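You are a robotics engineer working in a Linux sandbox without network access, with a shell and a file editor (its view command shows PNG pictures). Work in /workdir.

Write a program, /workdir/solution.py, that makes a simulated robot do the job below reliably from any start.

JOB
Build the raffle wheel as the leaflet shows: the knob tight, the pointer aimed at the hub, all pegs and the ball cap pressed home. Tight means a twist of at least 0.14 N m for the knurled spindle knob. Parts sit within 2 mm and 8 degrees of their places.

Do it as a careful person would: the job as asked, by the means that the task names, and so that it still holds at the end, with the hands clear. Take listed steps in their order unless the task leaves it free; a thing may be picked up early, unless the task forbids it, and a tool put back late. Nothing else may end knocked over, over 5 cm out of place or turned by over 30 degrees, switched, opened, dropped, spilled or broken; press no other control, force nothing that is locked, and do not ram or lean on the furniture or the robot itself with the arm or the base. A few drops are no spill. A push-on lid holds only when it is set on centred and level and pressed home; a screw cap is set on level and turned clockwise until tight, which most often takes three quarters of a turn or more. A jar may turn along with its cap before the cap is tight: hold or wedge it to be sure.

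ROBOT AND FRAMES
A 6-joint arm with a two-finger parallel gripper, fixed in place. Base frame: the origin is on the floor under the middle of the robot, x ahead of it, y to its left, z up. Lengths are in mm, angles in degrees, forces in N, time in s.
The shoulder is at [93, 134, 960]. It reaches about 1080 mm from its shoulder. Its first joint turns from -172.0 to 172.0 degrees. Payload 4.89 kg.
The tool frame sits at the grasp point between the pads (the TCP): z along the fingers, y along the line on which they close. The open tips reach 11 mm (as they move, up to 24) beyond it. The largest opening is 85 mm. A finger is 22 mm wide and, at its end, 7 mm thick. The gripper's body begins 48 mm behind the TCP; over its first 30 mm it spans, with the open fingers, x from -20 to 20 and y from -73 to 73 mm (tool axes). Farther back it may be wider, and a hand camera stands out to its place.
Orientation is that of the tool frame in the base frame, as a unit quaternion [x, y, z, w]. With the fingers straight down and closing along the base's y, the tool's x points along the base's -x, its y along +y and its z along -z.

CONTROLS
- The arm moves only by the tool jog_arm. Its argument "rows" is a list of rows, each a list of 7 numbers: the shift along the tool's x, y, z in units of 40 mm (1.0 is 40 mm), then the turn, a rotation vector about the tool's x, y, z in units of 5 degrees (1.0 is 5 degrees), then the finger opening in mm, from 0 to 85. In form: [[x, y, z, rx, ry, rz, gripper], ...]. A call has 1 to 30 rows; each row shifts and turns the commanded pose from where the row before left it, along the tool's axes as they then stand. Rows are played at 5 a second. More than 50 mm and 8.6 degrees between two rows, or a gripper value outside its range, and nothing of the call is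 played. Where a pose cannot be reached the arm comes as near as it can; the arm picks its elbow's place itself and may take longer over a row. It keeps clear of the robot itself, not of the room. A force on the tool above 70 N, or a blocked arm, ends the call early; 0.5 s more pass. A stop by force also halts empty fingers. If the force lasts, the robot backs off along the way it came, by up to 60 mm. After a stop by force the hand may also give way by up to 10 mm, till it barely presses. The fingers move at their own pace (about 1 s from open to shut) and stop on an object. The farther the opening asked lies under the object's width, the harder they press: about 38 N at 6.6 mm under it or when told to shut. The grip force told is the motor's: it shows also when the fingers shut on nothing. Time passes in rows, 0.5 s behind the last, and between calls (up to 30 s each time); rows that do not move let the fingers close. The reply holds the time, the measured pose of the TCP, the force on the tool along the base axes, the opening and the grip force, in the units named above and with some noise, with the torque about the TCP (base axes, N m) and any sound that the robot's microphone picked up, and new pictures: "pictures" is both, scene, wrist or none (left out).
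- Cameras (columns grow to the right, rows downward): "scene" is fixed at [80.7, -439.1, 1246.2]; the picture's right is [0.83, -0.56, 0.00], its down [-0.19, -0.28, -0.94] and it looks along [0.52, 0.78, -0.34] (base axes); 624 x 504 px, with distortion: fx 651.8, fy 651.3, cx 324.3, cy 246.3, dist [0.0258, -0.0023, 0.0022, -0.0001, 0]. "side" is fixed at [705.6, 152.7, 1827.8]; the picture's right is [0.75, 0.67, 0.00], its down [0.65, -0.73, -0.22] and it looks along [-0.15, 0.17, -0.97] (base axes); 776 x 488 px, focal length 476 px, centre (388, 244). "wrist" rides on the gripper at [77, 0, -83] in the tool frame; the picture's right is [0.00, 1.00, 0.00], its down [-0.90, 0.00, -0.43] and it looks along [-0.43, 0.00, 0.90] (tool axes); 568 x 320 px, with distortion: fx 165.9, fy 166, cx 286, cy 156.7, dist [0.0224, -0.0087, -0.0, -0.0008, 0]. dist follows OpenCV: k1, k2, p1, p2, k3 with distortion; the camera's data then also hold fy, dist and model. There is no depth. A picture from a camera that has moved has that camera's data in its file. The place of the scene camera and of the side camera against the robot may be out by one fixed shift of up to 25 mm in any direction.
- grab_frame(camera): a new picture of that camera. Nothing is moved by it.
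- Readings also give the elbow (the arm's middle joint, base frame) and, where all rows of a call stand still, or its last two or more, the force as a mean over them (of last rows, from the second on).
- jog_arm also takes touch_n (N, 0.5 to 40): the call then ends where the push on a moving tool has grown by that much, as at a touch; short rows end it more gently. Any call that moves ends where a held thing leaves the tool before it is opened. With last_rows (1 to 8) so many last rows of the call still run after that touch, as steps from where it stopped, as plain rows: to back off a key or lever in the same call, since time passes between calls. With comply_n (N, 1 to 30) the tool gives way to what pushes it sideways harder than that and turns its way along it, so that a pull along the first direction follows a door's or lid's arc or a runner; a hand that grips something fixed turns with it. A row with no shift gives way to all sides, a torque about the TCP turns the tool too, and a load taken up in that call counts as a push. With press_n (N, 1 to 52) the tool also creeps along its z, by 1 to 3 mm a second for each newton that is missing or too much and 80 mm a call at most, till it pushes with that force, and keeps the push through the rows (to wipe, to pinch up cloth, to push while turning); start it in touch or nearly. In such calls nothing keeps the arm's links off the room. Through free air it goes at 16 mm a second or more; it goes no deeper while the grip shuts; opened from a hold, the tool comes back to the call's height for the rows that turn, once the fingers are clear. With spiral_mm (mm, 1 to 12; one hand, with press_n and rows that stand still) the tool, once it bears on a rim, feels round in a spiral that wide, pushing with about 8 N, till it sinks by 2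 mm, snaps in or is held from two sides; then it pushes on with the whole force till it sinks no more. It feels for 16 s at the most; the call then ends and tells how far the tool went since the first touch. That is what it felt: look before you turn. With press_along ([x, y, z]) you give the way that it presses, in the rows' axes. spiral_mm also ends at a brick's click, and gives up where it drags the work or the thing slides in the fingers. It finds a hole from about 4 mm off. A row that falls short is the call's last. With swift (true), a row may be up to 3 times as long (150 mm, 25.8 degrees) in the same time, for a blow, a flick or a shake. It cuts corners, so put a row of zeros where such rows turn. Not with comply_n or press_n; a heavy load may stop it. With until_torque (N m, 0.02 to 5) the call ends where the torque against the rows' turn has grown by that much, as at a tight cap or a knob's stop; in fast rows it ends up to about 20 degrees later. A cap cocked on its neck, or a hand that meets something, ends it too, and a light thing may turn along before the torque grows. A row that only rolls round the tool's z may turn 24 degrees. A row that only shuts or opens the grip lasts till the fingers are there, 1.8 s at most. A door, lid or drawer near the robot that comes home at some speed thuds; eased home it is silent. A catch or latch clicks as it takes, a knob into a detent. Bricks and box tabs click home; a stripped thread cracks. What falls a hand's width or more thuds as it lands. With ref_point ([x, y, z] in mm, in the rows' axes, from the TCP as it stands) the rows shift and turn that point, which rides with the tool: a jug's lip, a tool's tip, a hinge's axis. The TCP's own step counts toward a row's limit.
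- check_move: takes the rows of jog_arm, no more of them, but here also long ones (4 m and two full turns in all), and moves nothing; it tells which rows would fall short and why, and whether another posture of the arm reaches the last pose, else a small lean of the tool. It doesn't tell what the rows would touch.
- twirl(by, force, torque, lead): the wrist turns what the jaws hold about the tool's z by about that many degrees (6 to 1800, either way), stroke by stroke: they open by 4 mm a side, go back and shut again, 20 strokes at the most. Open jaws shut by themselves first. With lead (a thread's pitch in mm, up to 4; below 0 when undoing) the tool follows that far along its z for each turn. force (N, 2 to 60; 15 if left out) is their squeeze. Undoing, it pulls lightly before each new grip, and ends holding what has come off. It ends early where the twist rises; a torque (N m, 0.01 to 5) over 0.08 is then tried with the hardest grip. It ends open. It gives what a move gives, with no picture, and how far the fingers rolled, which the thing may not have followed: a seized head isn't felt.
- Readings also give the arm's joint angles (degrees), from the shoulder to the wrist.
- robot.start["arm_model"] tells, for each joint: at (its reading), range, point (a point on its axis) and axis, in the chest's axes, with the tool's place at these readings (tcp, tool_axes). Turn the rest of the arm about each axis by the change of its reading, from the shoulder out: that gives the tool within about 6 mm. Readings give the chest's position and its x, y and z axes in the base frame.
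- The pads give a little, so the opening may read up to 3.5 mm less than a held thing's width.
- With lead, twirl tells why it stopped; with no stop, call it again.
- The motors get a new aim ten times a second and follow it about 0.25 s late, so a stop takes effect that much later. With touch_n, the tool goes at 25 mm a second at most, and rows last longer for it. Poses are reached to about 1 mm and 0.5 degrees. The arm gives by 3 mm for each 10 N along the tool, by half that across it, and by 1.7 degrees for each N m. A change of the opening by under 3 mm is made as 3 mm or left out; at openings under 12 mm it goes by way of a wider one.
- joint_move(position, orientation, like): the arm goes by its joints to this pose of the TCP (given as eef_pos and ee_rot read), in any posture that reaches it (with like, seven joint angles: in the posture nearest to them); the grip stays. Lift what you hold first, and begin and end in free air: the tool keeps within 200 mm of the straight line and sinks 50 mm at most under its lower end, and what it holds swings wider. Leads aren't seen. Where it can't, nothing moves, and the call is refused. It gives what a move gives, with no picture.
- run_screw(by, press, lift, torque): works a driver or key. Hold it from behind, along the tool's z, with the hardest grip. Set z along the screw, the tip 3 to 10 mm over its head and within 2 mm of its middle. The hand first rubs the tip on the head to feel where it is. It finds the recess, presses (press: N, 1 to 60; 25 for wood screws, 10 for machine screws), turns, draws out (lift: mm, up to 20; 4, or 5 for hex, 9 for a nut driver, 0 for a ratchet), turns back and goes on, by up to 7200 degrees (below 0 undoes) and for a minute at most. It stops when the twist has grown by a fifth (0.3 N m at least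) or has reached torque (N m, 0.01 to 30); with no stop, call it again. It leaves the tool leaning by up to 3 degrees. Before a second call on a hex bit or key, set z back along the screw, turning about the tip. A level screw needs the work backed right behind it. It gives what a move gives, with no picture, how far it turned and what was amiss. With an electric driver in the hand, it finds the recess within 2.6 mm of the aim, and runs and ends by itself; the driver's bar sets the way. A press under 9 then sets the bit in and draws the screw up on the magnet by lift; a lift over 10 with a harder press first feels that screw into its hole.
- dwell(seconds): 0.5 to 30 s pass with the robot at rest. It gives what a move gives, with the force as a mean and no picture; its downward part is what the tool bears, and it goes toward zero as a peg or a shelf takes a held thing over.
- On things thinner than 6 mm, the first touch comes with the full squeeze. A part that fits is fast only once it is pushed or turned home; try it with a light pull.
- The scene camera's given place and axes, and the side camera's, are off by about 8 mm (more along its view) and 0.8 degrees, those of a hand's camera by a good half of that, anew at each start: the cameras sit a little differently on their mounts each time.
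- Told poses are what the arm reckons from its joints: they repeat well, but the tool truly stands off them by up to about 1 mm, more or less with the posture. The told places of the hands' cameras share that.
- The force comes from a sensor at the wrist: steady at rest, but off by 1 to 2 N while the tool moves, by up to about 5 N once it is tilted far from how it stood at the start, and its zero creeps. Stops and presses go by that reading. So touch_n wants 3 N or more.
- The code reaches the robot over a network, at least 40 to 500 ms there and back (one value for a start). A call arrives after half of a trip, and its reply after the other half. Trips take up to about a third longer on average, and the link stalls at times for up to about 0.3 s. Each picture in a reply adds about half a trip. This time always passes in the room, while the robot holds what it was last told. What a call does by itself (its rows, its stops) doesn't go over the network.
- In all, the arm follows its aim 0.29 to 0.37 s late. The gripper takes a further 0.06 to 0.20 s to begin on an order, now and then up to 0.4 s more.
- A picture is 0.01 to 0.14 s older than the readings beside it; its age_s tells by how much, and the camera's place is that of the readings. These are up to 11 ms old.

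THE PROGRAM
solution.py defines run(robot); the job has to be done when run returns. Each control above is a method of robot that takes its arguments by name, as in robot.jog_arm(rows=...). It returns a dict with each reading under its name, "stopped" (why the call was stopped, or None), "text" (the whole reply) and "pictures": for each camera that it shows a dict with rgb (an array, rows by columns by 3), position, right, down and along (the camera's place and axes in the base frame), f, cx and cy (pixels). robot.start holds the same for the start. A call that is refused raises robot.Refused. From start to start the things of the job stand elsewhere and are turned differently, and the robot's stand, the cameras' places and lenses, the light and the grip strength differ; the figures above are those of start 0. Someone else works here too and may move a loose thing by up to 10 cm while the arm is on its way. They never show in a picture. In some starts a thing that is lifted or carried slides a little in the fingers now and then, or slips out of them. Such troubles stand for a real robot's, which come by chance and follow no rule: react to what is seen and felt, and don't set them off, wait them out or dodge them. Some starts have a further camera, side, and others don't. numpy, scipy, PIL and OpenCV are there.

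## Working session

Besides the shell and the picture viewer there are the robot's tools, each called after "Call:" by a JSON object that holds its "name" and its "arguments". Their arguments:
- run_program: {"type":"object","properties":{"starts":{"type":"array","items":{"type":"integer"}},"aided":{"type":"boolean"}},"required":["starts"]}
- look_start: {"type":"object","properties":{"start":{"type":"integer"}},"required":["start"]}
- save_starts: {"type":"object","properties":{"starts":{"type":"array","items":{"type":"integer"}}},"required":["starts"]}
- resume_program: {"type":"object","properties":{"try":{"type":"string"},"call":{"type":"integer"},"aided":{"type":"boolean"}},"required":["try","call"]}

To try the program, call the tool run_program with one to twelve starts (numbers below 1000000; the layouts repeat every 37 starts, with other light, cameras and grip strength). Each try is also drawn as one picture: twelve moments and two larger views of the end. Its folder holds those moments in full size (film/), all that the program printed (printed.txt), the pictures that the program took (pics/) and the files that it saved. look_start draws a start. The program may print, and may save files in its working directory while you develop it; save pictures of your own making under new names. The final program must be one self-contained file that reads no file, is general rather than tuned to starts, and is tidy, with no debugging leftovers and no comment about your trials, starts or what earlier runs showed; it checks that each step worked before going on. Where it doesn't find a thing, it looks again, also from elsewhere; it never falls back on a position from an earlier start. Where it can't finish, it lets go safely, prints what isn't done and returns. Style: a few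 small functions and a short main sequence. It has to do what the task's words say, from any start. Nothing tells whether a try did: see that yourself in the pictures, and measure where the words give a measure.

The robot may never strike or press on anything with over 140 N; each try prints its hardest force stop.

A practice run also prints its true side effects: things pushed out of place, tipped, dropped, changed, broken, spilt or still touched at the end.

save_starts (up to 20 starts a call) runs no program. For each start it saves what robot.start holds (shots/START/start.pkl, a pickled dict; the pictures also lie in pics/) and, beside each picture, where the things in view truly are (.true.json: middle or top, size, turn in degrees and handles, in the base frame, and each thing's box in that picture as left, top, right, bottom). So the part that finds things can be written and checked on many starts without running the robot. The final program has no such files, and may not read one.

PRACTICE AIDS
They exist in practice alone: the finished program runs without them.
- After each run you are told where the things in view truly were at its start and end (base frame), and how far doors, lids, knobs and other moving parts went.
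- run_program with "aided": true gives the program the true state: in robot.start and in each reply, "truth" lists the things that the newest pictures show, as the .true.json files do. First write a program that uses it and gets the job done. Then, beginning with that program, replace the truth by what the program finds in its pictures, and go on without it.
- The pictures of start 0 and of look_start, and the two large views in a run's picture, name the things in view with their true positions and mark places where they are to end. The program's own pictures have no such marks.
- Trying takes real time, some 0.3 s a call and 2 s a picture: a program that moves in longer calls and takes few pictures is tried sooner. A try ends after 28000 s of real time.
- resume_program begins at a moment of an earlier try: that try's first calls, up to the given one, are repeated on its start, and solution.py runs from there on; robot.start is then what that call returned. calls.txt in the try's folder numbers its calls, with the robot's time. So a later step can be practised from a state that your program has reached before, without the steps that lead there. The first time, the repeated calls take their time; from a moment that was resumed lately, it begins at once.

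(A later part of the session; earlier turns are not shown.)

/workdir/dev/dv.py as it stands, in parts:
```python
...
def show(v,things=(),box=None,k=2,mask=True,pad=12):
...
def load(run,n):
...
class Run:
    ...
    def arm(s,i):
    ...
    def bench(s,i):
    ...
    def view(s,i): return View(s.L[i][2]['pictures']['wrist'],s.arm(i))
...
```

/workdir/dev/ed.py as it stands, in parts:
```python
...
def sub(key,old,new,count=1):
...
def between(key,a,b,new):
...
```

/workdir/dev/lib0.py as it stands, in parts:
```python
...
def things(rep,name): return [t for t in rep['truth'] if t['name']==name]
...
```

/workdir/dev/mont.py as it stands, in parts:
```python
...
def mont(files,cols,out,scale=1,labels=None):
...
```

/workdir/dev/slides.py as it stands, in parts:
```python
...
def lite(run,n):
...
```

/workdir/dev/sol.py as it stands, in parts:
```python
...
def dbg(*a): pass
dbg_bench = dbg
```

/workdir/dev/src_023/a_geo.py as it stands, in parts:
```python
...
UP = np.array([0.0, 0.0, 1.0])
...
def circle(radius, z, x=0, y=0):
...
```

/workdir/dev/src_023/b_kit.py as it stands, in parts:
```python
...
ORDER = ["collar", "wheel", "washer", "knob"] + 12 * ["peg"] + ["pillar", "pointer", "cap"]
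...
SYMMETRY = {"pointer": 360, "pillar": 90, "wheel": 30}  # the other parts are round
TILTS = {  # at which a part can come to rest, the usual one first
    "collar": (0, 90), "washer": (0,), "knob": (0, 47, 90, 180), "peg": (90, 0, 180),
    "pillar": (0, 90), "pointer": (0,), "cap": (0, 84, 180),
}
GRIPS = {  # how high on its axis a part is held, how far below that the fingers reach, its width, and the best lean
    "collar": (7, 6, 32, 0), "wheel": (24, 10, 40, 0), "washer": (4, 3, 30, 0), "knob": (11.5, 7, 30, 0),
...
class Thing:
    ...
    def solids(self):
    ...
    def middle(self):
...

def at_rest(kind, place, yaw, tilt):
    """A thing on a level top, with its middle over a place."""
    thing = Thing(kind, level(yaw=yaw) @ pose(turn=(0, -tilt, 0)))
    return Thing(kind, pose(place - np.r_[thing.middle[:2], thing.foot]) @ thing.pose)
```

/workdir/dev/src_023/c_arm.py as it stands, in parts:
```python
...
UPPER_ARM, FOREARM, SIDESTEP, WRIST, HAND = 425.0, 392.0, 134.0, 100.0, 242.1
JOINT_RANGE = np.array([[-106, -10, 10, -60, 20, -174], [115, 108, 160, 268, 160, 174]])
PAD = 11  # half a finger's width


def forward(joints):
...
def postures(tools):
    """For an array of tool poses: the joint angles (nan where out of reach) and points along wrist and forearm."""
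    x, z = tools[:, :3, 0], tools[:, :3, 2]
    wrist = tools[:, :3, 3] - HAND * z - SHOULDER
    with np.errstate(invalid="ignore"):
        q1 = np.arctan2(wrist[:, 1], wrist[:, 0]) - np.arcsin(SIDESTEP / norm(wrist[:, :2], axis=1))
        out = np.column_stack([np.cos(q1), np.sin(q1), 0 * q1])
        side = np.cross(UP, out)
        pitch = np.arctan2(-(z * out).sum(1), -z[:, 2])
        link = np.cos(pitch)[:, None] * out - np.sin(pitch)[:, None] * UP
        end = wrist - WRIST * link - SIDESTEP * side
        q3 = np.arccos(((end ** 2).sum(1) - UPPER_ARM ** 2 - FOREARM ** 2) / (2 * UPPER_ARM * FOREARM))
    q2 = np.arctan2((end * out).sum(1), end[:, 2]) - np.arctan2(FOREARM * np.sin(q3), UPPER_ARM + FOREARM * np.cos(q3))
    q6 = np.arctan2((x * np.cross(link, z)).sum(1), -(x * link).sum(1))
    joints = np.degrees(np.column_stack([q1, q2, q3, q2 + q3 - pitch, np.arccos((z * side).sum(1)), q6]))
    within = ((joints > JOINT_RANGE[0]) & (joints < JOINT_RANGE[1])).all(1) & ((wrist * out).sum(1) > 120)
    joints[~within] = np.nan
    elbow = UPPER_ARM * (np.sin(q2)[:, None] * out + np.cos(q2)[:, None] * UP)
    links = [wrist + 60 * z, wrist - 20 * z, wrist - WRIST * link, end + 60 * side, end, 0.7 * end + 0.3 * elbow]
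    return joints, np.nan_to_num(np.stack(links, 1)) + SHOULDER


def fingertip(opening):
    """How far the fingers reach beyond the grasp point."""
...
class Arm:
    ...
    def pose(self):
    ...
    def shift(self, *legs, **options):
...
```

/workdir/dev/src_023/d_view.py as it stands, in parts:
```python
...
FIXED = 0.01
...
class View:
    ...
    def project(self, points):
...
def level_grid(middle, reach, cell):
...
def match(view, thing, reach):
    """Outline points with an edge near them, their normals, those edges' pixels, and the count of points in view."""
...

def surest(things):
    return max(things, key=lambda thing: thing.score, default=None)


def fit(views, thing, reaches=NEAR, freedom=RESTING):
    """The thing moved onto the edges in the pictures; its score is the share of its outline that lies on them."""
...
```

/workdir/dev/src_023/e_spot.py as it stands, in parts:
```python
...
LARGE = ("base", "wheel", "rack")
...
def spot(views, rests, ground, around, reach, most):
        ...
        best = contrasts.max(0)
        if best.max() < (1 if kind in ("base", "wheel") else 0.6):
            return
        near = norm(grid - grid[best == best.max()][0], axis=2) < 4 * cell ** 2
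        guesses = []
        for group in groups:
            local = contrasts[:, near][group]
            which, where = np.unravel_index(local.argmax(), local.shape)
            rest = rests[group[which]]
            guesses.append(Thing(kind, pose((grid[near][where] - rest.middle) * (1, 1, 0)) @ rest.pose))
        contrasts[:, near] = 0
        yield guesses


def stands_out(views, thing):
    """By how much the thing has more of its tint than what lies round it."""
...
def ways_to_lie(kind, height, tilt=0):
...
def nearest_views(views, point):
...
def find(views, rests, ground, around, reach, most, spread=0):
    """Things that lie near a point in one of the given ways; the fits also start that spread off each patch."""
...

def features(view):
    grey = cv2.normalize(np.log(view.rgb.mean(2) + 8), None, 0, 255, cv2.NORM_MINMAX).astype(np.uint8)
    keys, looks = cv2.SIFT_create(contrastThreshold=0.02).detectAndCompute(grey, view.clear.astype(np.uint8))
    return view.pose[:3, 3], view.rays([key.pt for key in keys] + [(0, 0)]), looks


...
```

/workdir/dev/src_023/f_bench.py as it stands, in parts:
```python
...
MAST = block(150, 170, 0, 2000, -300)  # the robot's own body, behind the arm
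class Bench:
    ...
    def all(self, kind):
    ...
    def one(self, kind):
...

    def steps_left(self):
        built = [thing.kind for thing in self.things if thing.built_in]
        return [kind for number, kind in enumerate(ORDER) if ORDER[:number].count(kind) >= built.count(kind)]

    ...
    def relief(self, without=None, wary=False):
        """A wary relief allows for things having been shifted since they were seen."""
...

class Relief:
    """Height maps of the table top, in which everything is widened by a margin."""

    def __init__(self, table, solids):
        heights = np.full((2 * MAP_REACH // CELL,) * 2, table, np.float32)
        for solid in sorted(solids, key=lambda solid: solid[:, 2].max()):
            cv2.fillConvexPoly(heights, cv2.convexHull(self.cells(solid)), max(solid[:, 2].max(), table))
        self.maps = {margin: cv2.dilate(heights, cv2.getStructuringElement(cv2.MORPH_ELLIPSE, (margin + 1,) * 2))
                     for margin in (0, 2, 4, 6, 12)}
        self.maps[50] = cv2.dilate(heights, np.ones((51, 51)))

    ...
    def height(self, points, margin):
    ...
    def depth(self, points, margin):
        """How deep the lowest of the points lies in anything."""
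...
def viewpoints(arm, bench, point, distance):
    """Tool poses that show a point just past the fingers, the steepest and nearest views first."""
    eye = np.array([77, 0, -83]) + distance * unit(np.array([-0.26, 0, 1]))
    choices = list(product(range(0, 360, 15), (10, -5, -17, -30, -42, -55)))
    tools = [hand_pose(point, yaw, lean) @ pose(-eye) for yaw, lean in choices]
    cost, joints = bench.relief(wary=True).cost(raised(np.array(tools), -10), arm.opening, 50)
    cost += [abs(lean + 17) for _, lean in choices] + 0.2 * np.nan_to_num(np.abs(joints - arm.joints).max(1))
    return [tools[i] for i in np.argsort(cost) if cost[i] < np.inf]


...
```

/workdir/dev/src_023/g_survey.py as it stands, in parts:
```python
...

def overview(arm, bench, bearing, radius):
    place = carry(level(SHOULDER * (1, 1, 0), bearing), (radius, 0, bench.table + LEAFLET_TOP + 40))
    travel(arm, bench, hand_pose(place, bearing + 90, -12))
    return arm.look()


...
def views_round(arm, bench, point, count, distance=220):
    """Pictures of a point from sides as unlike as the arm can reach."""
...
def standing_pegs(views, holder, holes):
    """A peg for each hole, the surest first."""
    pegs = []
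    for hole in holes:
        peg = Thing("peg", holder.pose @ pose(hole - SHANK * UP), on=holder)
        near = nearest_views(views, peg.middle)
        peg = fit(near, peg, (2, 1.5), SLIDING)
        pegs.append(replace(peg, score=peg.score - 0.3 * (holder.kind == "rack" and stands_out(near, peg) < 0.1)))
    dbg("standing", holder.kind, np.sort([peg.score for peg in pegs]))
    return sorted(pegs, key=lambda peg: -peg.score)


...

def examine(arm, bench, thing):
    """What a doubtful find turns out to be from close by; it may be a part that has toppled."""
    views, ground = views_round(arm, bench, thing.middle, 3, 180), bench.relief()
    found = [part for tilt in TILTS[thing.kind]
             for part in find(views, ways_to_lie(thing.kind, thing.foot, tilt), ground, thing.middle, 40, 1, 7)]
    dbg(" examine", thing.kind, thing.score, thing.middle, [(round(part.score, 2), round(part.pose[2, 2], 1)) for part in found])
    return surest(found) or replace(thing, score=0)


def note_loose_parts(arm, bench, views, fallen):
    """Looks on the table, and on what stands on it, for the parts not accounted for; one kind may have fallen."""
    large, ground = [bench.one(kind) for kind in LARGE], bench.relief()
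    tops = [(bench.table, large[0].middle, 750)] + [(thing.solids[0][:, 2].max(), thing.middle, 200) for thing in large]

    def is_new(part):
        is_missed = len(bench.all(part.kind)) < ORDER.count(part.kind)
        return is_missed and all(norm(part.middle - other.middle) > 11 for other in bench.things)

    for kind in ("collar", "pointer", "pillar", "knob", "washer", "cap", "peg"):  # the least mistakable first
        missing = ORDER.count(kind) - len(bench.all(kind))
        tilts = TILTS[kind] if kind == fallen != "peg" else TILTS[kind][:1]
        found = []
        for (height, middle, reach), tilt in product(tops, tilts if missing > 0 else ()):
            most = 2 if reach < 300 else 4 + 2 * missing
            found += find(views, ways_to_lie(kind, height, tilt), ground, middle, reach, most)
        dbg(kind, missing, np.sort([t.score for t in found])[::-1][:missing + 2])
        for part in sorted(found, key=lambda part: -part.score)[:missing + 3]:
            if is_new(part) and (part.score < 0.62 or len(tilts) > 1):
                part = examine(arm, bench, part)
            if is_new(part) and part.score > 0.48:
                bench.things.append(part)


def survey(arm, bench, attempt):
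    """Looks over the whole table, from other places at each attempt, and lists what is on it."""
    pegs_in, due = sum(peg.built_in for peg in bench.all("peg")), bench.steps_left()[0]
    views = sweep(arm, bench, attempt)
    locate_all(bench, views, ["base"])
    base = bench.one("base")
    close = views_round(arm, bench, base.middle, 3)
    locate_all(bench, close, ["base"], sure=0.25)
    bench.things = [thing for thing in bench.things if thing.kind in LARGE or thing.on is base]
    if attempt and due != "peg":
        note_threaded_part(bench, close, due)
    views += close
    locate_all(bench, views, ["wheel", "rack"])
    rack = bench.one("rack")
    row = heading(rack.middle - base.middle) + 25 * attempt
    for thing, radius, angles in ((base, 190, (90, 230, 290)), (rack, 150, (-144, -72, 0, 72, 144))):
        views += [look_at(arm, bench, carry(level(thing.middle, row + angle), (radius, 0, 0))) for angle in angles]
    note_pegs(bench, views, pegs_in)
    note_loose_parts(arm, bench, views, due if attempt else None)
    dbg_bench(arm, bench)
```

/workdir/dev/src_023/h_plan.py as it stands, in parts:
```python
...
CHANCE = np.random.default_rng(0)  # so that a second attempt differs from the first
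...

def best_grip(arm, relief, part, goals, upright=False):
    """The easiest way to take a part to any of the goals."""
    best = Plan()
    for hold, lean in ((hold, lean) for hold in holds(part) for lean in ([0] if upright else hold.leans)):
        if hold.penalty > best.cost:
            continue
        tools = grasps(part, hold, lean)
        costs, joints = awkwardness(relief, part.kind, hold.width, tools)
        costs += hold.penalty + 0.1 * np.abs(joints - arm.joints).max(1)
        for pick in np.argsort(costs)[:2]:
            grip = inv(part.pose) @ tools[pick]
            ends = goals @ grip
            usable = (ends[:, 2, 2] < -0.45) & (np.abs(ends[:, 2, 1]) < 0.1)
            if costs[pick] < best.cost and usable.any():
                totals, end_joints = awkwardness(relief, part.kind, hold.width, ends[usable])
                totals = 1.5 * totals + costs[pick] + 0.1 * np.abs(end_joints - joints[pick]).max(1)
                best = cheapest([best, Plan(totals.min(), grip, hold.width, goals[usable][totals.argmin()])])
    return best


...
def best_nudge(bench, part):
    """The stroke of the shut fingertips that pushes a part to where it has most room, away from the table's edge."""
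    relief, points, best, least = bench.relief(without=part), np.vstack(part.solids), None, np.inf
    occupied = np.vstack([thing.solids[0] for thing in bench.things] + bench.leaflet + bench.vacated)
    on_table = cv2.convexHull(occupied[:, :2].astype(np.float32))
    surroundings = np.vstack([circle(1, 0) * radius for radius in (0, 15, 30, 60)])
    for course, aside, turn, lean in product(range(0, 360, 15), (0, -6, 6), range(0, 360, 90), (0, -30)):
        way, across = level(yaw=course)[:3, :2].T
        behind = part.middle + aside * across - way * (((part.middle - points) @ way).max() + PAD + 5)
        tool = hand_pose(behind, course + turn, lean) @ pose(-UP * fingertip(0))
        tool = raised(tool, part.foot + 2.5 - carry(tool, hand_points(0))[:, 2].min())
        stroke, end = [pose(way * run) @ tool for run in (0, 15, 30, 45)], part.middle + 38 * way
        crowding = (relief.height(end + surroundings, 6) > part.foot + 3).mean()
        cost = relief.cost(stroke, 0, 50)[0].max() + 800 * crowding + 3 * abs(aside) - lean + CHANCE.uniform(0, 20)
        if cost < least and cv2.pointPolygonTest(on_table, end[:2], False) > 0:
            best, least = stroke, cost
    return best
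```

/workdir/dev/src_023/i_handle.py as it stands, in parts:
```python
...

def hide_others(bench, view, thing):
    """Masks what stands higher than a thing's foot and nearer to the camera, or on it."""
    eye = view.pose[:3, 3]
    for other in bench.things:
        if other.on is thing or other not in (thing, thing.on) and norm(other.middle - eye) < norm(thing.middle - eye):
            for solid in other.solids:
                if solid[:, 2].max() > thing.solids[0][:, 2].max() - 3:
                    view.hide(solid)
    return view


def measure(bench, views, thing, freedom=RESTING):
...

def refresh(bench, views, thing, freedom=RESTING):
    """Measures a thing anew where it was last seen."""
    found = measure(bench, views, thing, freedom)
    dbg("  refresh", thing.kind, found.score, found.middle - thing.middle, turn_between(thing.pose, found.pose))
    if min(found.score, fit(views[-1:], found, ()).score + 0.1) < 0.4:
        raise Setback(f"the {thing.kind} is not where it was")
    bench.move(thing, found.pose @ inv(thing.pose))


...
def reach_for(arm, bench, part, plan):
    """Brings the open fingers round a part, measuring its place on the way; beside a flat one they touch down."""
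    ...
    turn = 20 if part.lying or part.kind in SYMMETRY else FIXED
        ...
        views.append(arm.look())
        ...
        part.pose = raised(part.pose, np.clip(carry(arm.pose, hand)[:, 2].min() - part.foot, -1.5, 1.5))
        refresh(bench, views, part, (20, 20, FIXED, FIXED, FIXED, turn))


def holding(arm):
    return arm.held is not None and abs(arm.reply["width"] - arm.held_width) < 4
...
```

View /tmp/a.png

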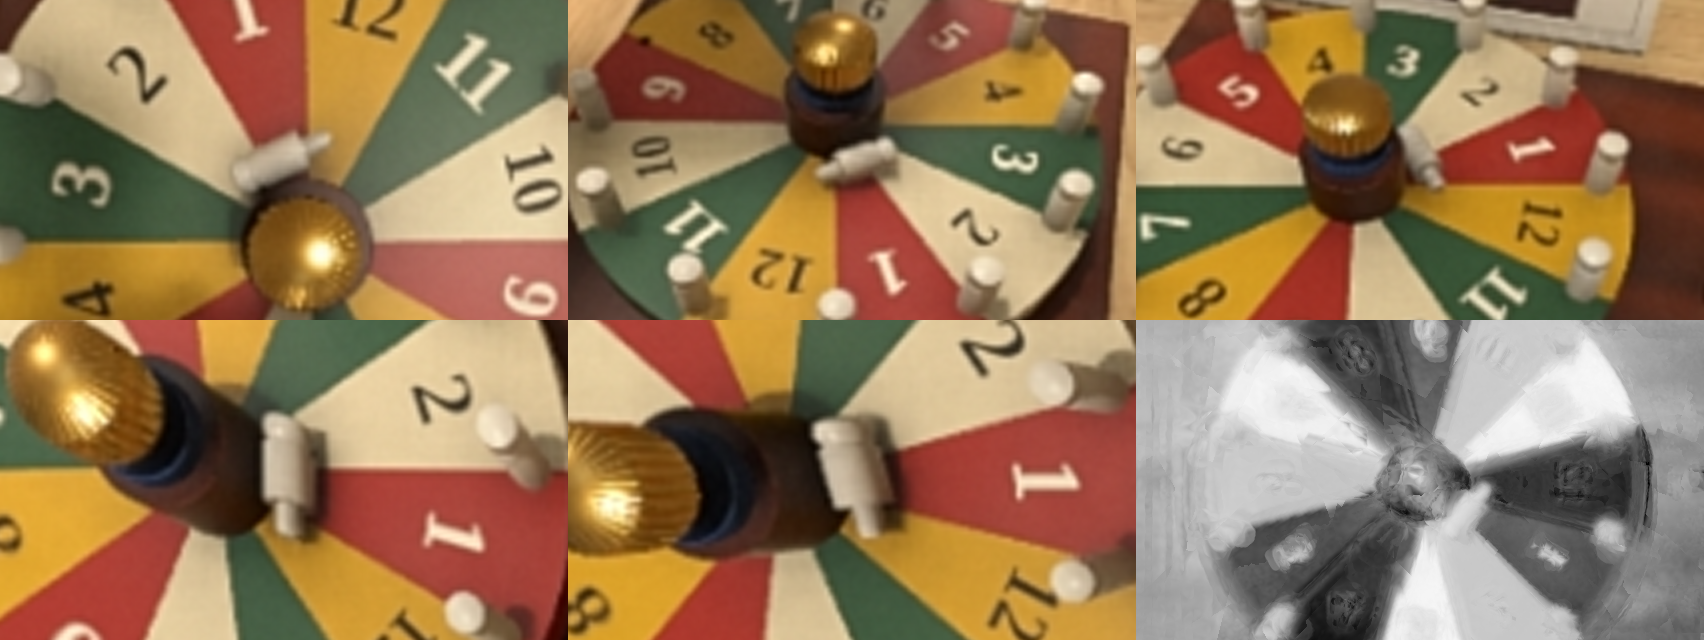

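```bash
cd /workdir; cat > /tmp/q.py <<'E'
import sys,time; sys.path.insert(0,'/workdir/dev')
from dv import *
def comb(views, rests, ground, around):
    places = level_grid(around, 200, 12).reshape(-1, 3)
    places = places[np.abs(ground.height(places, 0) - rests[0].foot) < 3]
    found=[]
    for place in places:
        near=nearest_views(views, place)[:3]
        found += [fit(near, Thing(rest.kind, pose((place - rest.middle) * (1, 1, 0)) @ rest.pose), (5, 3)) for rest in rests[::3]]
    return [fit(nearest_views(views, t.middle), t) for t in sorted(found,key=lambda t:-t.score)[:30]]
R=Run(23,208)
for a,z in eval(sys.argv[1]):
    V=[R.view(i) for i in range(a,z) if R.L[i][0]=='grab_frame'][:19]; b=R.bench(z+2); b.things=[t for t in b.things if not(t.kind=='peg' and t.on is None)]
    for k in ('wheel','base'):
        w=b.one(k); t0=time.time()
        F=sorted(comb(V,ways_to_lie('peg',w.solids[0][:,2].max(),90),b.relief(),w.middle),key=lambda t:-t.score)
        U=[]
        for t in F:
            if all(norm(t.middle-u.middle)>11 for u in U): U.append(t)
        print(a,k,round(time.time()-t0),[(round(float(t.score),2),t.middle[:2].round(0).tolist(),round(float(stands_out(nearest_views(V,t.middle),t)),2)) for t in U[:4]],flush=True)
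E
(python /tmp/q.py "[(450,495),(829,875)]" & python /tmp/q.py "[(758,803),(878,917)]"; wait)
```

```text
758 wheel 0 []
450 wheel 0 []
758 base 0 []
450 base 0 []
878 wheel 0 []
878 base 0 []
829 wheel 0 []
829 base 0 []
```

```bash
cd /workdir; grep -n "def bench" -A5 dev/dv.py; sed -i "s/b=R.bench(z+2);/b=R.bench(z+2); b.leaflet=pickle.load(open('\/workdir\/runs\/023_start208\/bench.pkl','rb'))[2];/" /tmp/q.py; (python /tmp/q.py "[(450,495),(829,875)]" & python /tmp/q.py "[(758,803),(878,917)]"; wait)
```

```text
73:    def bench(s,i):
74-        E,z,h,T=s.S[i]; b=Bench(); b.table=z; b.things=[Thing(*t[:3]) for t in T]
75-        for t,u in zip(b.things,T): t.on=None if u[3] is None else b.things[u[3]]
76-        return b
77-    def view(s,i): return View(s.L[i][2]['pictures']['wrist'],s.arm(i))
78-    def looks(s,*names): return [i for i,e in enumerate(s.L) if e[0]=='grab_frame' and all(n in e[3] for n in names)]
758 wheel 21 [(0.71, [398.0, 455.0], 0.29), (0.53, [275.0, 419.0], -0.02), (0.5, [297.0, 366.0], 0.23), (0.46, [369.0, 425.0], 0.2)]
450 wheel 22 [(0.64, [426.0, 487.0], 0.22), (0.5, [309.0, 496.0], -0.36), (0.44, [299.0, 468.0], -0.15), (0.41, [358.0, 445.0], -0.7)]
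758 base 25 [(0.47, [472.0, 493.0], -0.57), (0.46, [460.0, 514.0], 0.04), (0.39, [537.0, 441.0], -0.04), (0.39, [273.0, 504.0], 0.06)]
450 base 25 [(0.47, [474.0, 491.0], -0.15), (0.44, [257.0, 594.0], 0.07), (0.43, [537.0, 442.0], -0.69), (0.41, [250.0, 546.0], -0.15)]
878 wheel 21 [(0.61, [398.0, 455.0], 0.23), (0.54, [271.0, 413.0], -0.02), (0.46, [366.0, 422.0], -0.2), (0.43, [345.0, 544.0], 0.28)]
829 wheel 21 [(0.63, [398.0, 455.0], 0.29), (0.54, [302.0, 370.0], 0.08), (0.52, [272.0, 414.0], 0.04), (0.47, [401.0, 443.0], -0.35)]
878 base 24 [(0.41, [460.0, 515.0], -0.01), (0.41, [344.0, 554.0], 0.17), (0.4, [316.0, 553.0], 0.02), (0.4, [348.0, 326.0], 0.09)]
829 base 24 [(0.41, [257.0, 456.0], 0.01), (0.39, [473.0, 493.0], -0.29), (0.38, [525.0, 428.0], -0.52), (0.38, [262.0, 411.0], -0.05)]
```

```bash
cd /workdir; cat > /tmp/q.py <<'E'
import sys,time; sys.path.insert(0,'/workdir/dev')
from dv import *
R=Run(23,208); b=R.bench(877); p=[t for t in b.all('peg') if t.on is None][0]; v=R.view(877); print(p.middle,v.pose[:3,3])
c=v.project(p.middle); box=[*(c-(71,40)),*(c+(71,40))]
ims=[show(v,[],box=box,k=4,mask=False),show(hide_others(b,v,p),[p],box=box,k=4,mask=True)]
mont(ims,2,'/tmp/a.png',1)
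E
python /tmp/q.py; grep -E -B3 "SETBACK" runs/023_start202/dbg.txt | cut -c1-150 | head -48; python - <<'E'
import sys; sys.path.insert(0,'/workdir/dev')
from slides import *
for n in (202,210):
  L=lite(23,n)
  for i,e in enumerate(L):
    s=str(e[2].get('stopped')); t=e[2].get('text','')
    if s!='None' and 'as much as' not in s and 'twist' not in s or 'out of reach' in t: print(n,i,e[3][-5:-1],s[:170],e[2]['eef_pos'],t[t.index('out of reach'):][:130]+str(e[2]['joint angles']) if 'out of reach' in t else '')
E
```

```text
[398.16 455.09 799.85] [335.02 405.16 966.92]
[94 183]   in hand 0.8 0.88 0.31 [-0.16 -0.   -0.16] -0.01
[96 187]   in hand 0.76 0.81 0.15 [-0.52 -0.    0.53] -0.1
[96 187]   pin 0.68 [-1.55 -0.02 -0.  ] base 0.54 [-1.38 -0.01 -0.  ]
[97 189] SETBACK stopped in row 2: the held thing left the tool; the commanded pose is now the measured one
--
[161 329]   touched -0.45 20.26
[161 329]   refresh collar 0.65 [-0.32  0.22 -0.  ] [-0. -0.  0.]
[162 330]   grip 31.6 [-0.2, -0.3, 2.7] [ 0.3  -0.06 -0.5 ]
[165 334] SETBACK the collar did not come along
--
[259 546]   in hand 0.31 0.87 1.29 [ 0.29 -0.    1.13] 1.2
[259 546]   SLID
[259 546]   pin 0.7 [-1.29  0.11 -0.  ] base 0.52 [-1.04 -0.29 -0.  ]
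[260 548] SETBACK stopped in row 2: the held thing left the tool; the commanded pose is now the measured one
--
[367 770] washer [540.56 -77.82 753.63] False cost 12.01
[369 774]   refresh washer 0.71 [-0.63 -0.51 -0.  ] [-0.  0.  0.]
[371 776]   refresh washer 0.36 [ 0.06 -0.11 -0.07] [0. 0. 0.]
[371 776] SETBACK the washer is not where it was
--
[1053 1883]   refresh pillar 0.87 [ 0.52 -0.14 -0.48] [-0.   -0.    0.41]
[1056 1888]   grip 26.0 [-0.3, -0.4, 0.7] [-0.54 -0.17  0.71]
[1058 1890]   in hand 0.82 0.88 0.45 [-0.97 -0.    1.03] 0.97
[1059 1893] SETBACK stopped in row 10: the held thing left the tool; the commanded pose is now the measured one
--
[1105 1984] pillar [768.58 -24.37 764.13] True cost inf
[1105 1984]  stopover inf
[1105 1984]  nudge (array([740.1 ,  -4.38, 778.13]), array([771.92, -36.2 , 778.13]), array([-0.71, -0.71, -0.  ]))
[1109 2006] SETBACK there was no room to grip the pillar
--
[1167 2126]  stopover 366.05
[1170 2143]   refresh pillar 0.48 [ 2.15  3.46 -0.  ] [ 1.43  0.   -0.  ]
[1172 2145]   refresh pillar 0.37 [-0.04 -0.07 -0.26] [ 1.34  0.   -0.  ]
[1172 2145] SETBACK the pillar is not where it was
--
[1231 2276]   grip 26.0 [-1.4, -1.3, 2.1] [-0.94 -0.1  -0.87]
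[1236 2289] pillar [ 773.1  -199.56  766.13] False cost 53.46
[1238 2294]   refresh pillar 0.25 [-1.02  4.13 -0.  ] [ 0.    0.   -0.36]
[1238 2294] SETBACK the pillar is not where it was
--
[1481 2636]    press 8 8.57 6.2 
[1482 2637]    press 8 8.08 8.0 
[1482 2637]    try -0.71 1.43 False [1.32 1.31 8.06] [1.2, 3.7, 8.0]
[1483 2638] SETBACK the cap did not go home
202 97 ['feel_home', 'line_up', 'travel', 'follow'] stopped in row 2: the held thing left the tool; the commanded pose is now the measured one [545.8, 198.0, 868.3] 
202 162 ['advance', 'pick_up', 'take_hold', 'fingers'] stopped in row 1: the force on the tool passed its limit at 111 N (the readings are from after the stop); the commanded pose is now the measured one [564.3, 186.3, 794.9] 
202 163 ['advance', 'pick_up', 'shift', 'follow'] stopped in row 1: the force on the tool passed its limit at 70 N (the readings are from after the stop); the commanded pose is now the measured one [563.2, 186.3, 795.0] 
202 255 ['advance', 'pick_up', 'take_hold', 'fingers'] stopped in row 1: the force on the tool passed its limit at 70 N (the readings are from after the stop); the commanded pose is now the measured one [565.1, 184.8, 796.6] 
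202 260 ['feel_home', 'line_up', 'travel', 'follow'] stopped in row 2: the held thing left the tool; the commanded pose is now the measured one [544.1, 198.8, 870.0] 
202 331 ['advance', 'pick_up', 'take_hold', 'fingers'] stopped in row 1: the force on the tool passed its limit at 87 N (the readings are from after the stop); the commanded pose is now the measured one [565.6, 184.1, 795.0] 
202 1059 ['feel_home', 'line_up', 'travel', 'follow'] stopped in row 10: the held thing left the tool; the commanded pose is now the measured one [726.7, 47.2, 877.8] 
210 652 ['sweep', 'overview', 'travel', 'follow'] None [-166.1, 421.8, 1061.6] out of reach, approached as far as the arm can: row 4 (row 4: the arm would meet the robot's body; short by 5.0 mm and 1.0 degrees[108.1, -2.7, 0.0, 106.1, 105.9, 101.9, -100.5]
210 654 ['free_hand', 'let_go', 'shift', 'follow'] None [-166.1, 422.1, 1065.2] out of reach, approached as far as the arm can: row 1 (row 1: the arm would meet the robot's body; short by 4.0 mm and 0.0 degrees[107.9, -3.0, 0.0, 105.8, 105.5, 101.6, -100.7]
```

View /tmp/a.png

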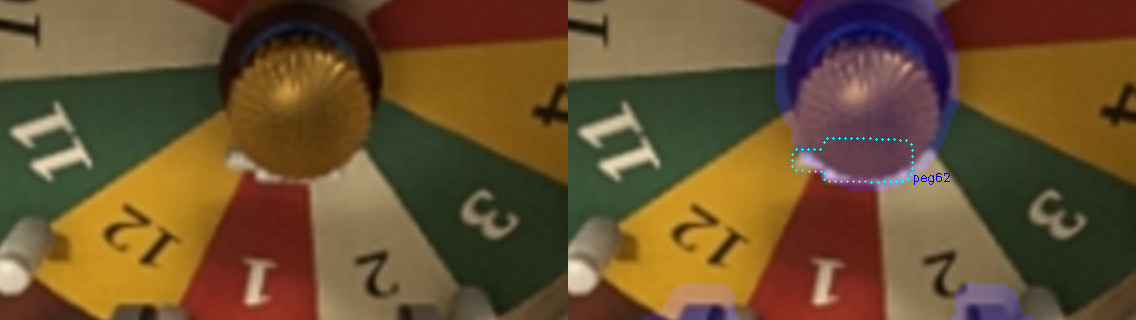

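```bash
cd /workdir; python dev/calls.py 23 202 158 166 collar | cut -c1-230; python dev/calls.py 23 202 252 261 collar | cut -c1-200;  python dev/calls.py 23 202 90 99 collar | cut -c1-200
```

```text
158 ['reach_for', 'travel', 'follow'] 2 {} [563.5, 186.5, 821.4] [0.3, -0.1, 0.7] [0.03, 0.04, 0.01] 45.0  ([565.0, 185.0, 776.0], 0, -83.0)
159 grab_frame 0   ([565.0, 185.0, 776.0], 0, -83.0)
160 ['lower', 'glide', 'follow'] 5 {'touch_n': 6} [564.3, 185.5, 800.6] [0.0, -0.1, 0.7] [0.04, 0.0, 0.02] 45.0  ([565.0, 185.0, 776.0], 0, -83.0)
161 ['lower', 'glide', 'follow'] 10 {'touch_n': 4} [564.3, 186.7, 793.0] [-0.5, -0.1, 0.8] [0.05, -0.03, 0.03] 45.0 stopped in row 10: the force on the tool changed by as much  ([565.0, 185.0, 776.0], 0, -83.0)
162 ['pick_up', 'take_hold', 'fingers'] 1 {} [564.3, 186.3, 794.9] [-0.2, -0.3, 2.7] [0.08, -0.07, 0.02] 31.6 stopped in row 1: the force on the tool passed its limit at  ([566.0, 186.0, 776.0], 0, -82.0)
163 ['pick_up', 'shift', 'follow'] 4 {'touch_n': 18} [563.2, 186.3, 795.0] [-0.5, -0.1, 0.3] [0.04, -0.05, 0.02] 31.6 stopped in row 1: the force on the tool passed its limit at  ([565.0, 185.0, 777.0], 0, -82.0)
164 ['pick_up', 'let_go', 'fingers'] 1 {} [563.3, 186.3, 794.5] [-0.2, -0.1, 0.5] [0.04, 0.01, 0.02] 44.3  ([565.0, 185.0, 776.0], 0, -82.0)
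165 ['let_go', 'shift', 'follow'] 4 {} [564.1, 186.4, 833.0] [-0.3, -0.3, -0.5] [0.06, -0.03, -0.04] 44.3  ([565.0, 185.0, 776.0], 0, -82.0)
166 ['free_hand', 'let_go', 'fingers'] 1 {} [564.0, 186.4, 832.8] [-0.4, -0.2, -0.5] [0.04, -0.03, -0.03] 44.3  ([565.0, 185.0, 776.0], 0, -82.0)
252 grab_frame 0   ([565.0, 185.0, 776.0], 0, -82.0)
253 ['lower', 'glide', 'follow'] 5 {'touch_n': 6} [565.0, 184.8, 802.0] [0.1, -0.4, 0.4] [0.06, 0.02, 0.0] 44.3  ([565.0, 185.0, 776.0], 0, -82.0)
254 ['lower', 'glide', 'follow'] 11 {'touch_n': 4} [565.3, 185.4, 792.9] [-0.1, -0.6, 1.5] [0.09, 0.06, 0.03] 44.3 stopped in row 11: the force on the tool changed by as much  ([565.0, 185.0, 776.0], 
255 ['pick_up', 'take_hold', 'fingers'] 1 {} [565.1, 184.8, 796.6] [-1.4, -0.8, -0.1] [0.17, -0.12, 0.01] 31.3 stopped in row 1: the force on the tool passed its limit at  ([565.0, 185.0, 778.0], 0, -
256 ['pick_up', 'shift', 'follow'] 4 {'touch_n': 18} [565.4, 185.1, 810.0] [-0.2, -0.3, -1.1] [0.08, 0.01, 0.01] 31.3  ([565.0, 185.0, 792.0], 0, -82.0)
257 grab_frame 0   ([565.0, 185.0, 792.0], 0, -82.0)
258 ['line_up', 'travel', 'follow'] 10 {} [607.4, 158.5, 872.6] [0.1, -0.4, -0.2] [0.06, 0.03, 0.0] 30.7  ([607.0, 159.0, 852.0], 0, -79.0)
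259 grab_frame 0   ([607.0, 159.0, 852.0], 0, -79.0)
260 ['line_up', 'travel', 'follow'] 2 {} [544.1, 198.8, 870.0] [0.2, -0.8, 0.2] [0.15, 0.07, 0.0] 0.0 stopped in row 2: the held thing left the tool; the commande ([567.0, 185.0, 776.0], 0, -79.0)
261 ['free_hand', 'let_go', 'fingers'] 1 {} [544.2, 198.7, 870.0] [0.2, -0.8, 0.1] [0.15, 0.07, 0.0] 44.3  ([567.0, 185.0, 776.0], 0, -79.0)
90 ['lower', 'glide', 'follow'] 5 {'touch_n': 6} [772.7, -199.5, 780.1] [0.1, -0.4, 0.3] [0.06, 0.03, 0.01] 45.0  ([772.0, -199.0, 755.0], 0, -74.0)
91 ['lower', 'glide', 'follow'] 10 {'touch_n': 4} [772.0, -201.1, 771.9] [-0.4, -0.2, 1.1] [0.04, -0.02, 0.01] 45.0 stopped in row 10: the force on the tool changed by as much  ([772.0, -199.0, 755.0]
92 ['pick_up', 'take_hold', 'fingers'] 1 {} [772.2, -200.9, 773.5] [-0.7, 0.1, 4.2] [0.02, 0.1, 0.03] 31.6  ([771.0, -200.0, 755.0], 0, -75.0)
93 ['pick_up', 'shift', 'follow'] 4 {'touch_n': 18} [771.7, -200.8, 788.2] [-0.4, -0.4, -0.7] [0.07, -0.03, 0.0] 31.6  ([771.0, -200.0, 769.0], 0, -75.0)
94 grab_frame 0   ([771.0, -200.0, 769.0], 0, -75.0)
95 ['line_up', 'travel', 'follow'] 16 {} [606.7, 157.6, 870.4] [-0.3, -0.3, 0.1] [0.06, 0.0, 0.01] 31.6  ([606.0, 159.0, 852.0], 0, -74.0)
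96 grab_frame 0   ([605.0, 158.0, 852.0], 0, -74.0)
97 ['line_up', 'travel', 'follow'] 2 {} [545.8, 198.0, 868.3] [0.2, -0.6, 0.3] [0.12, 0.04, 0.03] 0.0 stopped in row 2: the held thing left the tool; the commande ([565.0, 185.0, 776.0], 0, -83.0)
98 ['free_hand', 'let_go', 'fingers'] 1 {} [545.9, 197.9, 868.2] [0.2, -0.7, 0.2] [0.12, 0.04, 0.03] 45.0  ([565.0, 185.0, 776.0], 0, -83.0)
99 ['let_go', 'shift', 'follow'] 4 {} [545.7, 198.3, 906.6] [0.1, -0.2, -0.2] [0.05, 0.04, 0.01] 45.0  ([565.0, 185.0, 776.0], 0, -83.0)
```

```bash
cd /workdir; cat > /tmp/e.py <<'E'
import sys; sys.path.insert(0,'/workdir/dev')
from ed import *
sub('b','"peg": (90, 0, 180),','"peg": (90,),')
sub('b','''

def at_rest(''','''
    def over(self, place):
        """The same thing, slid level till its middle is over a place."""
        return Thing(self.kind, pose((place - self.middle) * (1, 1, 0)) @ self.pose)


def at_rest(''')
sub('c','[115, 108,','[102, 108,')
sub('c','''PAD = 11  # half a finger's width
''','''PAD = 11  # half a finger's width
CAMERA = np.array([77, 0, -83])  # in the tool frame
''')
sub('f','np.array([77, 0, -83]) + distance','CAMERA + distance')
sub('d','''def surest(things):''','''def ranked(things):
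    return sorted(things, key=lambda thing: -thing.score)


def surest(things):''')
sub('g','return sorted(pegs, key=lambda peg: -peg.score)','return ranked(pegs)')
sub('e','''            rest = rests[group[which]]
            guesses.append(Thing(kind, pose((grid[near][where] - rest.middle) * (1, 1, 0)) @ rest.pose))
''','''            guesses.append(rests[group[which]].over(grid[near][where]))
''')
sub('e','''def features(view):''','''def comb(views, rests, ground, around):
    """The best fits from starts all over a top whose colours may hide a part's tint."""
    places, rough = level_grid(around, 200, 12).reshape(-1, 3), []
    for place in places[np.abs(ground.height(places, 0) - rests[0].foot) < 3]:
        near = nearest_views(views, place)[:3]
        rough += [fit(near, rest.over(place), (5, 3)) for rest in rests[::3]]
    return [fit(nearest_views(views, thing.middle), thing) for thing in ranked(rough)[:30]]


def features(view):''')
sub('f','''    def steps_left(self):''','''    def missing(self, kind):
        return max(ORDER.count(kind) - len(self.all(kind)), 0)

    def steps_left(self):''')
sub('f','''

class Relief:''','''
    def ground(self, beyond):
        """A relief in which the table ends that far beyond the places where things have been seen."""
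        solids = self.leaflet + [solid for thing in self.things for solid in thing.solids]
        top = np.vstack([beyond * circle(1, 0) + (x, y, self.table) for x, y, _ in np.vstack(solids + self.vacated)])
        return Relief(0, [top, MAST] + solids)


class Relief:''')
sub('h','''    occupied = np.vstack([thing.solids[0] for thing in bench.things] + bench.leaflet + bench.vacated)
    on_table = cv2.convexHull(occupied[:, :2].astype(np.float32))
    surroundings = np.vstack([circle(1, 0) * radius for radius in (0, 15, 30, 60)])
''','''    ground, surroundings = bench.ground(0), np.vstack([circle(1, 0) * radius for radius in (0, 15, 30, 60)])
''')
sub('h','cv2.pointPolygonTest(on_table, end[:2], False) > 0','ground.height(end, 0) > 0')
sub('h','''def best_grip(''','''def out_of_sight(relief, part, tools):
    """Whether something hides a part from the camera on the way down to each of the tool poses."""
    sights = tools[:, :3] @ np.r_[CAMERA, 1] + UP * 50 - part.middle
    return relief.depth(part.middle + sights[:, None] * np.linspace(0.05, 0.6, 25)[:, None], 0) > 0


def best_grip(''')
sub('h','costs += hold.penalty + 0.1 *','costs += hold.penalty + 120 * out_of_sight(relief, part, tools) + 0.1 *')
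sub('g','''def overview(arm, bench, bearing, radius):
''','''def overview(arm, bench, bearing, radius):
    bearing = np.clip(bearing, -90, 105)  # farther round, the arm meets the robot's body
''')
between('g','def examine(','def survey(','''def examine(arm, bench, thing):
    """What a doubtful find turns out to be from close by; it may be a part that has toppled."""
    views, ground = views_round(arm, bench, thing.middle, 3, 180), bench.relief()
    found = [measure(bench, deepcopy(views), thing)]
    for tilt in TILTS[thing.kind]:
        found += find(views, ways_to_lie(thing.kind, thing.foot, tilt), ground, thing.middle, 40, 1, 7)
    dbg(" examine", thing.kind, thing.score, thing.middle, [(round(part.score, 2), round(part.pose[2, 2], 1)) for part in found])
    return surest(found)


def note_finds(arm, bench, found, sure=1.0):
    """Lists the best finds of a part that is missed; those that score less than sure are first examined."""
    def is_new(part):
        known = bench.things + mistaken
        return bench.missing(part.kind) and all(norm(part.middle - other.middle) > 11 for other in known)

    mistaken = []
    for guess in ranked(found):
        if is_new(guess) and len(mistaken) < 3:
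            part = guess if guess.score > sure else examine(arm, bench, guess)
            if is_new(part) and part.score > 0.54:
                bench.things.append(part)
            else:
                mistaken.append(guess)


def note_loose_parts(arm, bench, views, fallen):
    """Looks on the table for the parts not accounted for; one kind may have fallen over."""
    ground, middle = bench.ground(250), bench.one("base").middle
    for kind in filter(bench.missing, TILTS):
        tilts, most = TILTS[kind] if kind == fallen else TILTS[kind][:1], 4 + 2 * bench.missing(kind)
        found = [part for tilt in tilts
                 for part in find(views, ways_to_lie(kind, bench.table, tilt), ground, middle, 750, most)]
        dbg(kind, bench.missing(kind), np.sort([t.score for t in found])[::-1][:bench.missing(kind) + 2])
        note_finds(arm, bench, found, 1 if tilts[1:] else 0.62)


def hunt(arm, bench, views, kind):
    """Searches on for a part: on base, wheel and rack, and then from close by all over the table."""
    ground, rack, found = bench.ground(250), bench.one("rack"), []
    for top, tilt in product(map(bench.one, LARGE), TILTS[kind]):
        found += comb(views, ways_to_lie(kind, top.solids[0][:, 2].max(), tilt), ground, top.middle)
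    dbg("comb", np.sort([t.score for t in found])[::-1][:4])
    note_finds(arm, bench, [part for part in found if part.score > 0.45])
    places = level_grid((*rack.middle[:2] + CHANCE.uniform(-90, 90, 2), bench.table), 900, 180).reshape(-1, 3)
    places = places[np.abs(bench.ground(50).height(places, 0) - bench.table) < 3]
    for place in sorted(places, key=lambda place: -norm(place - rack.middle)):
        if bench.missing(kind):
            close = views_round(arm, bench, place, 2)
            found = [part for tilt in TILTS[kind]
                     for part in find(close, ways_to_lie(kind, bench.table, tilt), ground, place, 240, 3, 7)]
            dbg("hunt", place, np.sort([t.score for t in found])[::-1][:4])
            note_finds(arm, bench, [part for part in found if part.score > 0.45])


''')
sub('g','''    dbg_bench(arm, bench)
''','''    if attempt and bench.missing(due):
        hunt(arm, bench, views, due)
    dbg_bench(arm, bench)
''')
between('b','TILTS = {','GRIPS = {','''TILTS = {  # at which a small part can come to rest, the usual one first; the least mistakable parts lead
    "collar": (0, 90), "pointer": (0,), "pillar": (0, 90), "knob": (0, 47, 90, 180),
    "washer": (0,), "cap": (0, 84, 180), "peg": (90,),
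}
''')
s=open('/workdir/src/i_handle.py').read(); a,b=s.index('def hide_others'),s.index('def refresh(')
open('/workdir/src/i_handle.py','w').write(s[:a]+s[b:]); sub('g','def examine(',s[a:b]+'def examine(')
sub('i','''        refresh(bench, views, part, (20, 20, FIXED, FIXED, FIXED, turn))
''','''        refresh(bench, views, part, (20, 20, FIXED, FIXED, FIXED, turn))
        if part.foot > bench.table + 10:  # closing fingers must not bear on another part
            arm.shift(UP * (fingertip(plan.width) - fingertip(arm.opening) + 1.3))
''')
E
python /tmp/e.py; dev/build.sh; cat dev/xres.py; cat > /tmp/q.py <<'E'
"examine() offline on all recorded examine views: score vs truth"
import sys,re; sys.path.insert(0,'/workdir/dev')
from dv import *
for run,n in eval(sys.argv[1]):
    R=Run(run,n); leaf=pickle.load(open(f'/workdir/runs/{run:03d}_start{n}/bench.pkl','rb'))[2]; out=[]
    for l in open(f'/workdir/runs/{run:03d}_start{n}/dbg.txt'):
        m=re.match(r'\[(\d+) \d+\]  examine (\w+) (\S+) \[([^\]]*)\]',l)
        if not m: continue
        i,kind,c=int(m[1]),m[2],np.array(m[4].split(),float)
        I=[k for k in range(i-5,i+1) if R.L[k][0]=='grab_frame']; V=[R.view(k) for k in I]; b=R.bench(I[-1]); b.leaflet=leaf
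        rests=ways_to_lie(kind,0,TILTS[kind][0])[::2]
        t=surest(measure(b,deepcopy(V),Thing(kind,pose(c-r.middle)@r.pose)) for r in rests)
        old=max([float(x) for x in re.findall(r'\((\d\.\d+),',l)] or [0])
        out.append(f"{kind[:3]}{c[2]-b.table:.0f}:{old:.2f}>{t.score:.2f}{'' if b.ground(250).height(c,0) else 'X'}")
    print(n,' '.join(out),flush=True)
E
(python /tmp/q.py "[(23,208),(23,212)]" & python /tmp/q.py "[(23,203),(21,146)]"; wait)
```

```text
"xres.py run start call experiment.py : solution.py = program + restore(robot) with the state after that call + experiment"
import sys,os; sys.path.insert(0,'/workdir/dev')
from dv import *
run_,n,call=map(int,sys.argv[1:4]); R=Run(run_,n)
leaf=pickle.load(open(f'/workdir/runs/{run_:03d}_start{n}/bench.pkl','rb'))[2]
op=[e for e in R.L[:call+1] if e[0]=='jog_arm'][-1][1]['rows'][-1][6]
open('/tmp/restore.py','w').write(f'''

def restore(robot):
    import pickle
    (E, z, h, T), leaf, mount = pickle.loads({pickle.dumps((R.S[call+1],leaf,R.mount))!r})
    robot.start = robot.jog_arm(rows=[[0, 0, 0, 0, 0, 0, {op}]], pictures='both')
    arm, bench = Arm(robot), Bench(); arm.mount = mount
    arm.errors, arm.opening, arm.held = E, {op}, h and Thing(*h)
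    arm.held_width = arm.reply['width']
    bench.table, bench.leaflet, bench.things = z, leaf, [Thing(*t[:3]) for t in T]
    for t, u in zip(bench.things, T): t.on = None if u[3] is None else bench.things[u[3]]
    return arm, bench

''')
os.system(f'/workdir/dev/build.sh /tmp/restore.py {sys.argv[4]}')
208 pil15:0.93>0.93 pil15:0.90>0.42 peg50:0.36>0.33 peg6:0.00>0.33 pil15:0.94>0.94 peg49:0.00>0.32 peg26:0.33>0.26 peg6:0.46>0.58 peg26:0.00>0.38 pil15:0.94>0.54 peg49:0.57>0.32 peg26:0.34>0.25 peg6:0.41>0.55 peg49:0.39>0.38 peg26:0.35>0.33 peg26:0.00>0.37
203 peg6:0.68>0.67 kno10:0.95>0.94 peg6:0.81>0.82 peg6:0.74>0.74 peg6:0.00>0.20X peg6:0.00>0.18X peg6:0.00>0.08X peg50:0.38>0.36 peg6:0.00>0.30 peg26:0.00>0.31 peg6:0.26>0.19X peg26:0.00>0.29 peg26:0.00>0.19 peg6:0.26>0.05X peg50:0.32>0.32 peg26:0.00>0.22 peg26:0.00>0.30 peg6:0.00>0.25 peg26:0.00>0.26
212 peg6:0.00>0.20X peg26:0.00>0.41 peg6:0.49>0.25X peg6:0.60>0.59Traceback (most recent call last):
  File "/tmp/q.py", line 5, in <module>
    R=Run(run,n); leaf=pickle.load(open(f'/workdir/runs/{run:03d}_start{n}/bench.pkl','rb'))[2]; out=[]
                                   ~~~~^^^^^^^^^^^^^^^^^^^^^^^^^^^^^^^^^^^^^^^^^^^^^^^^^^^^
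FileNotFoundError: [Errno 2] No such file or directory: '/workdir/runs/021_start146/bench.pkl'
```

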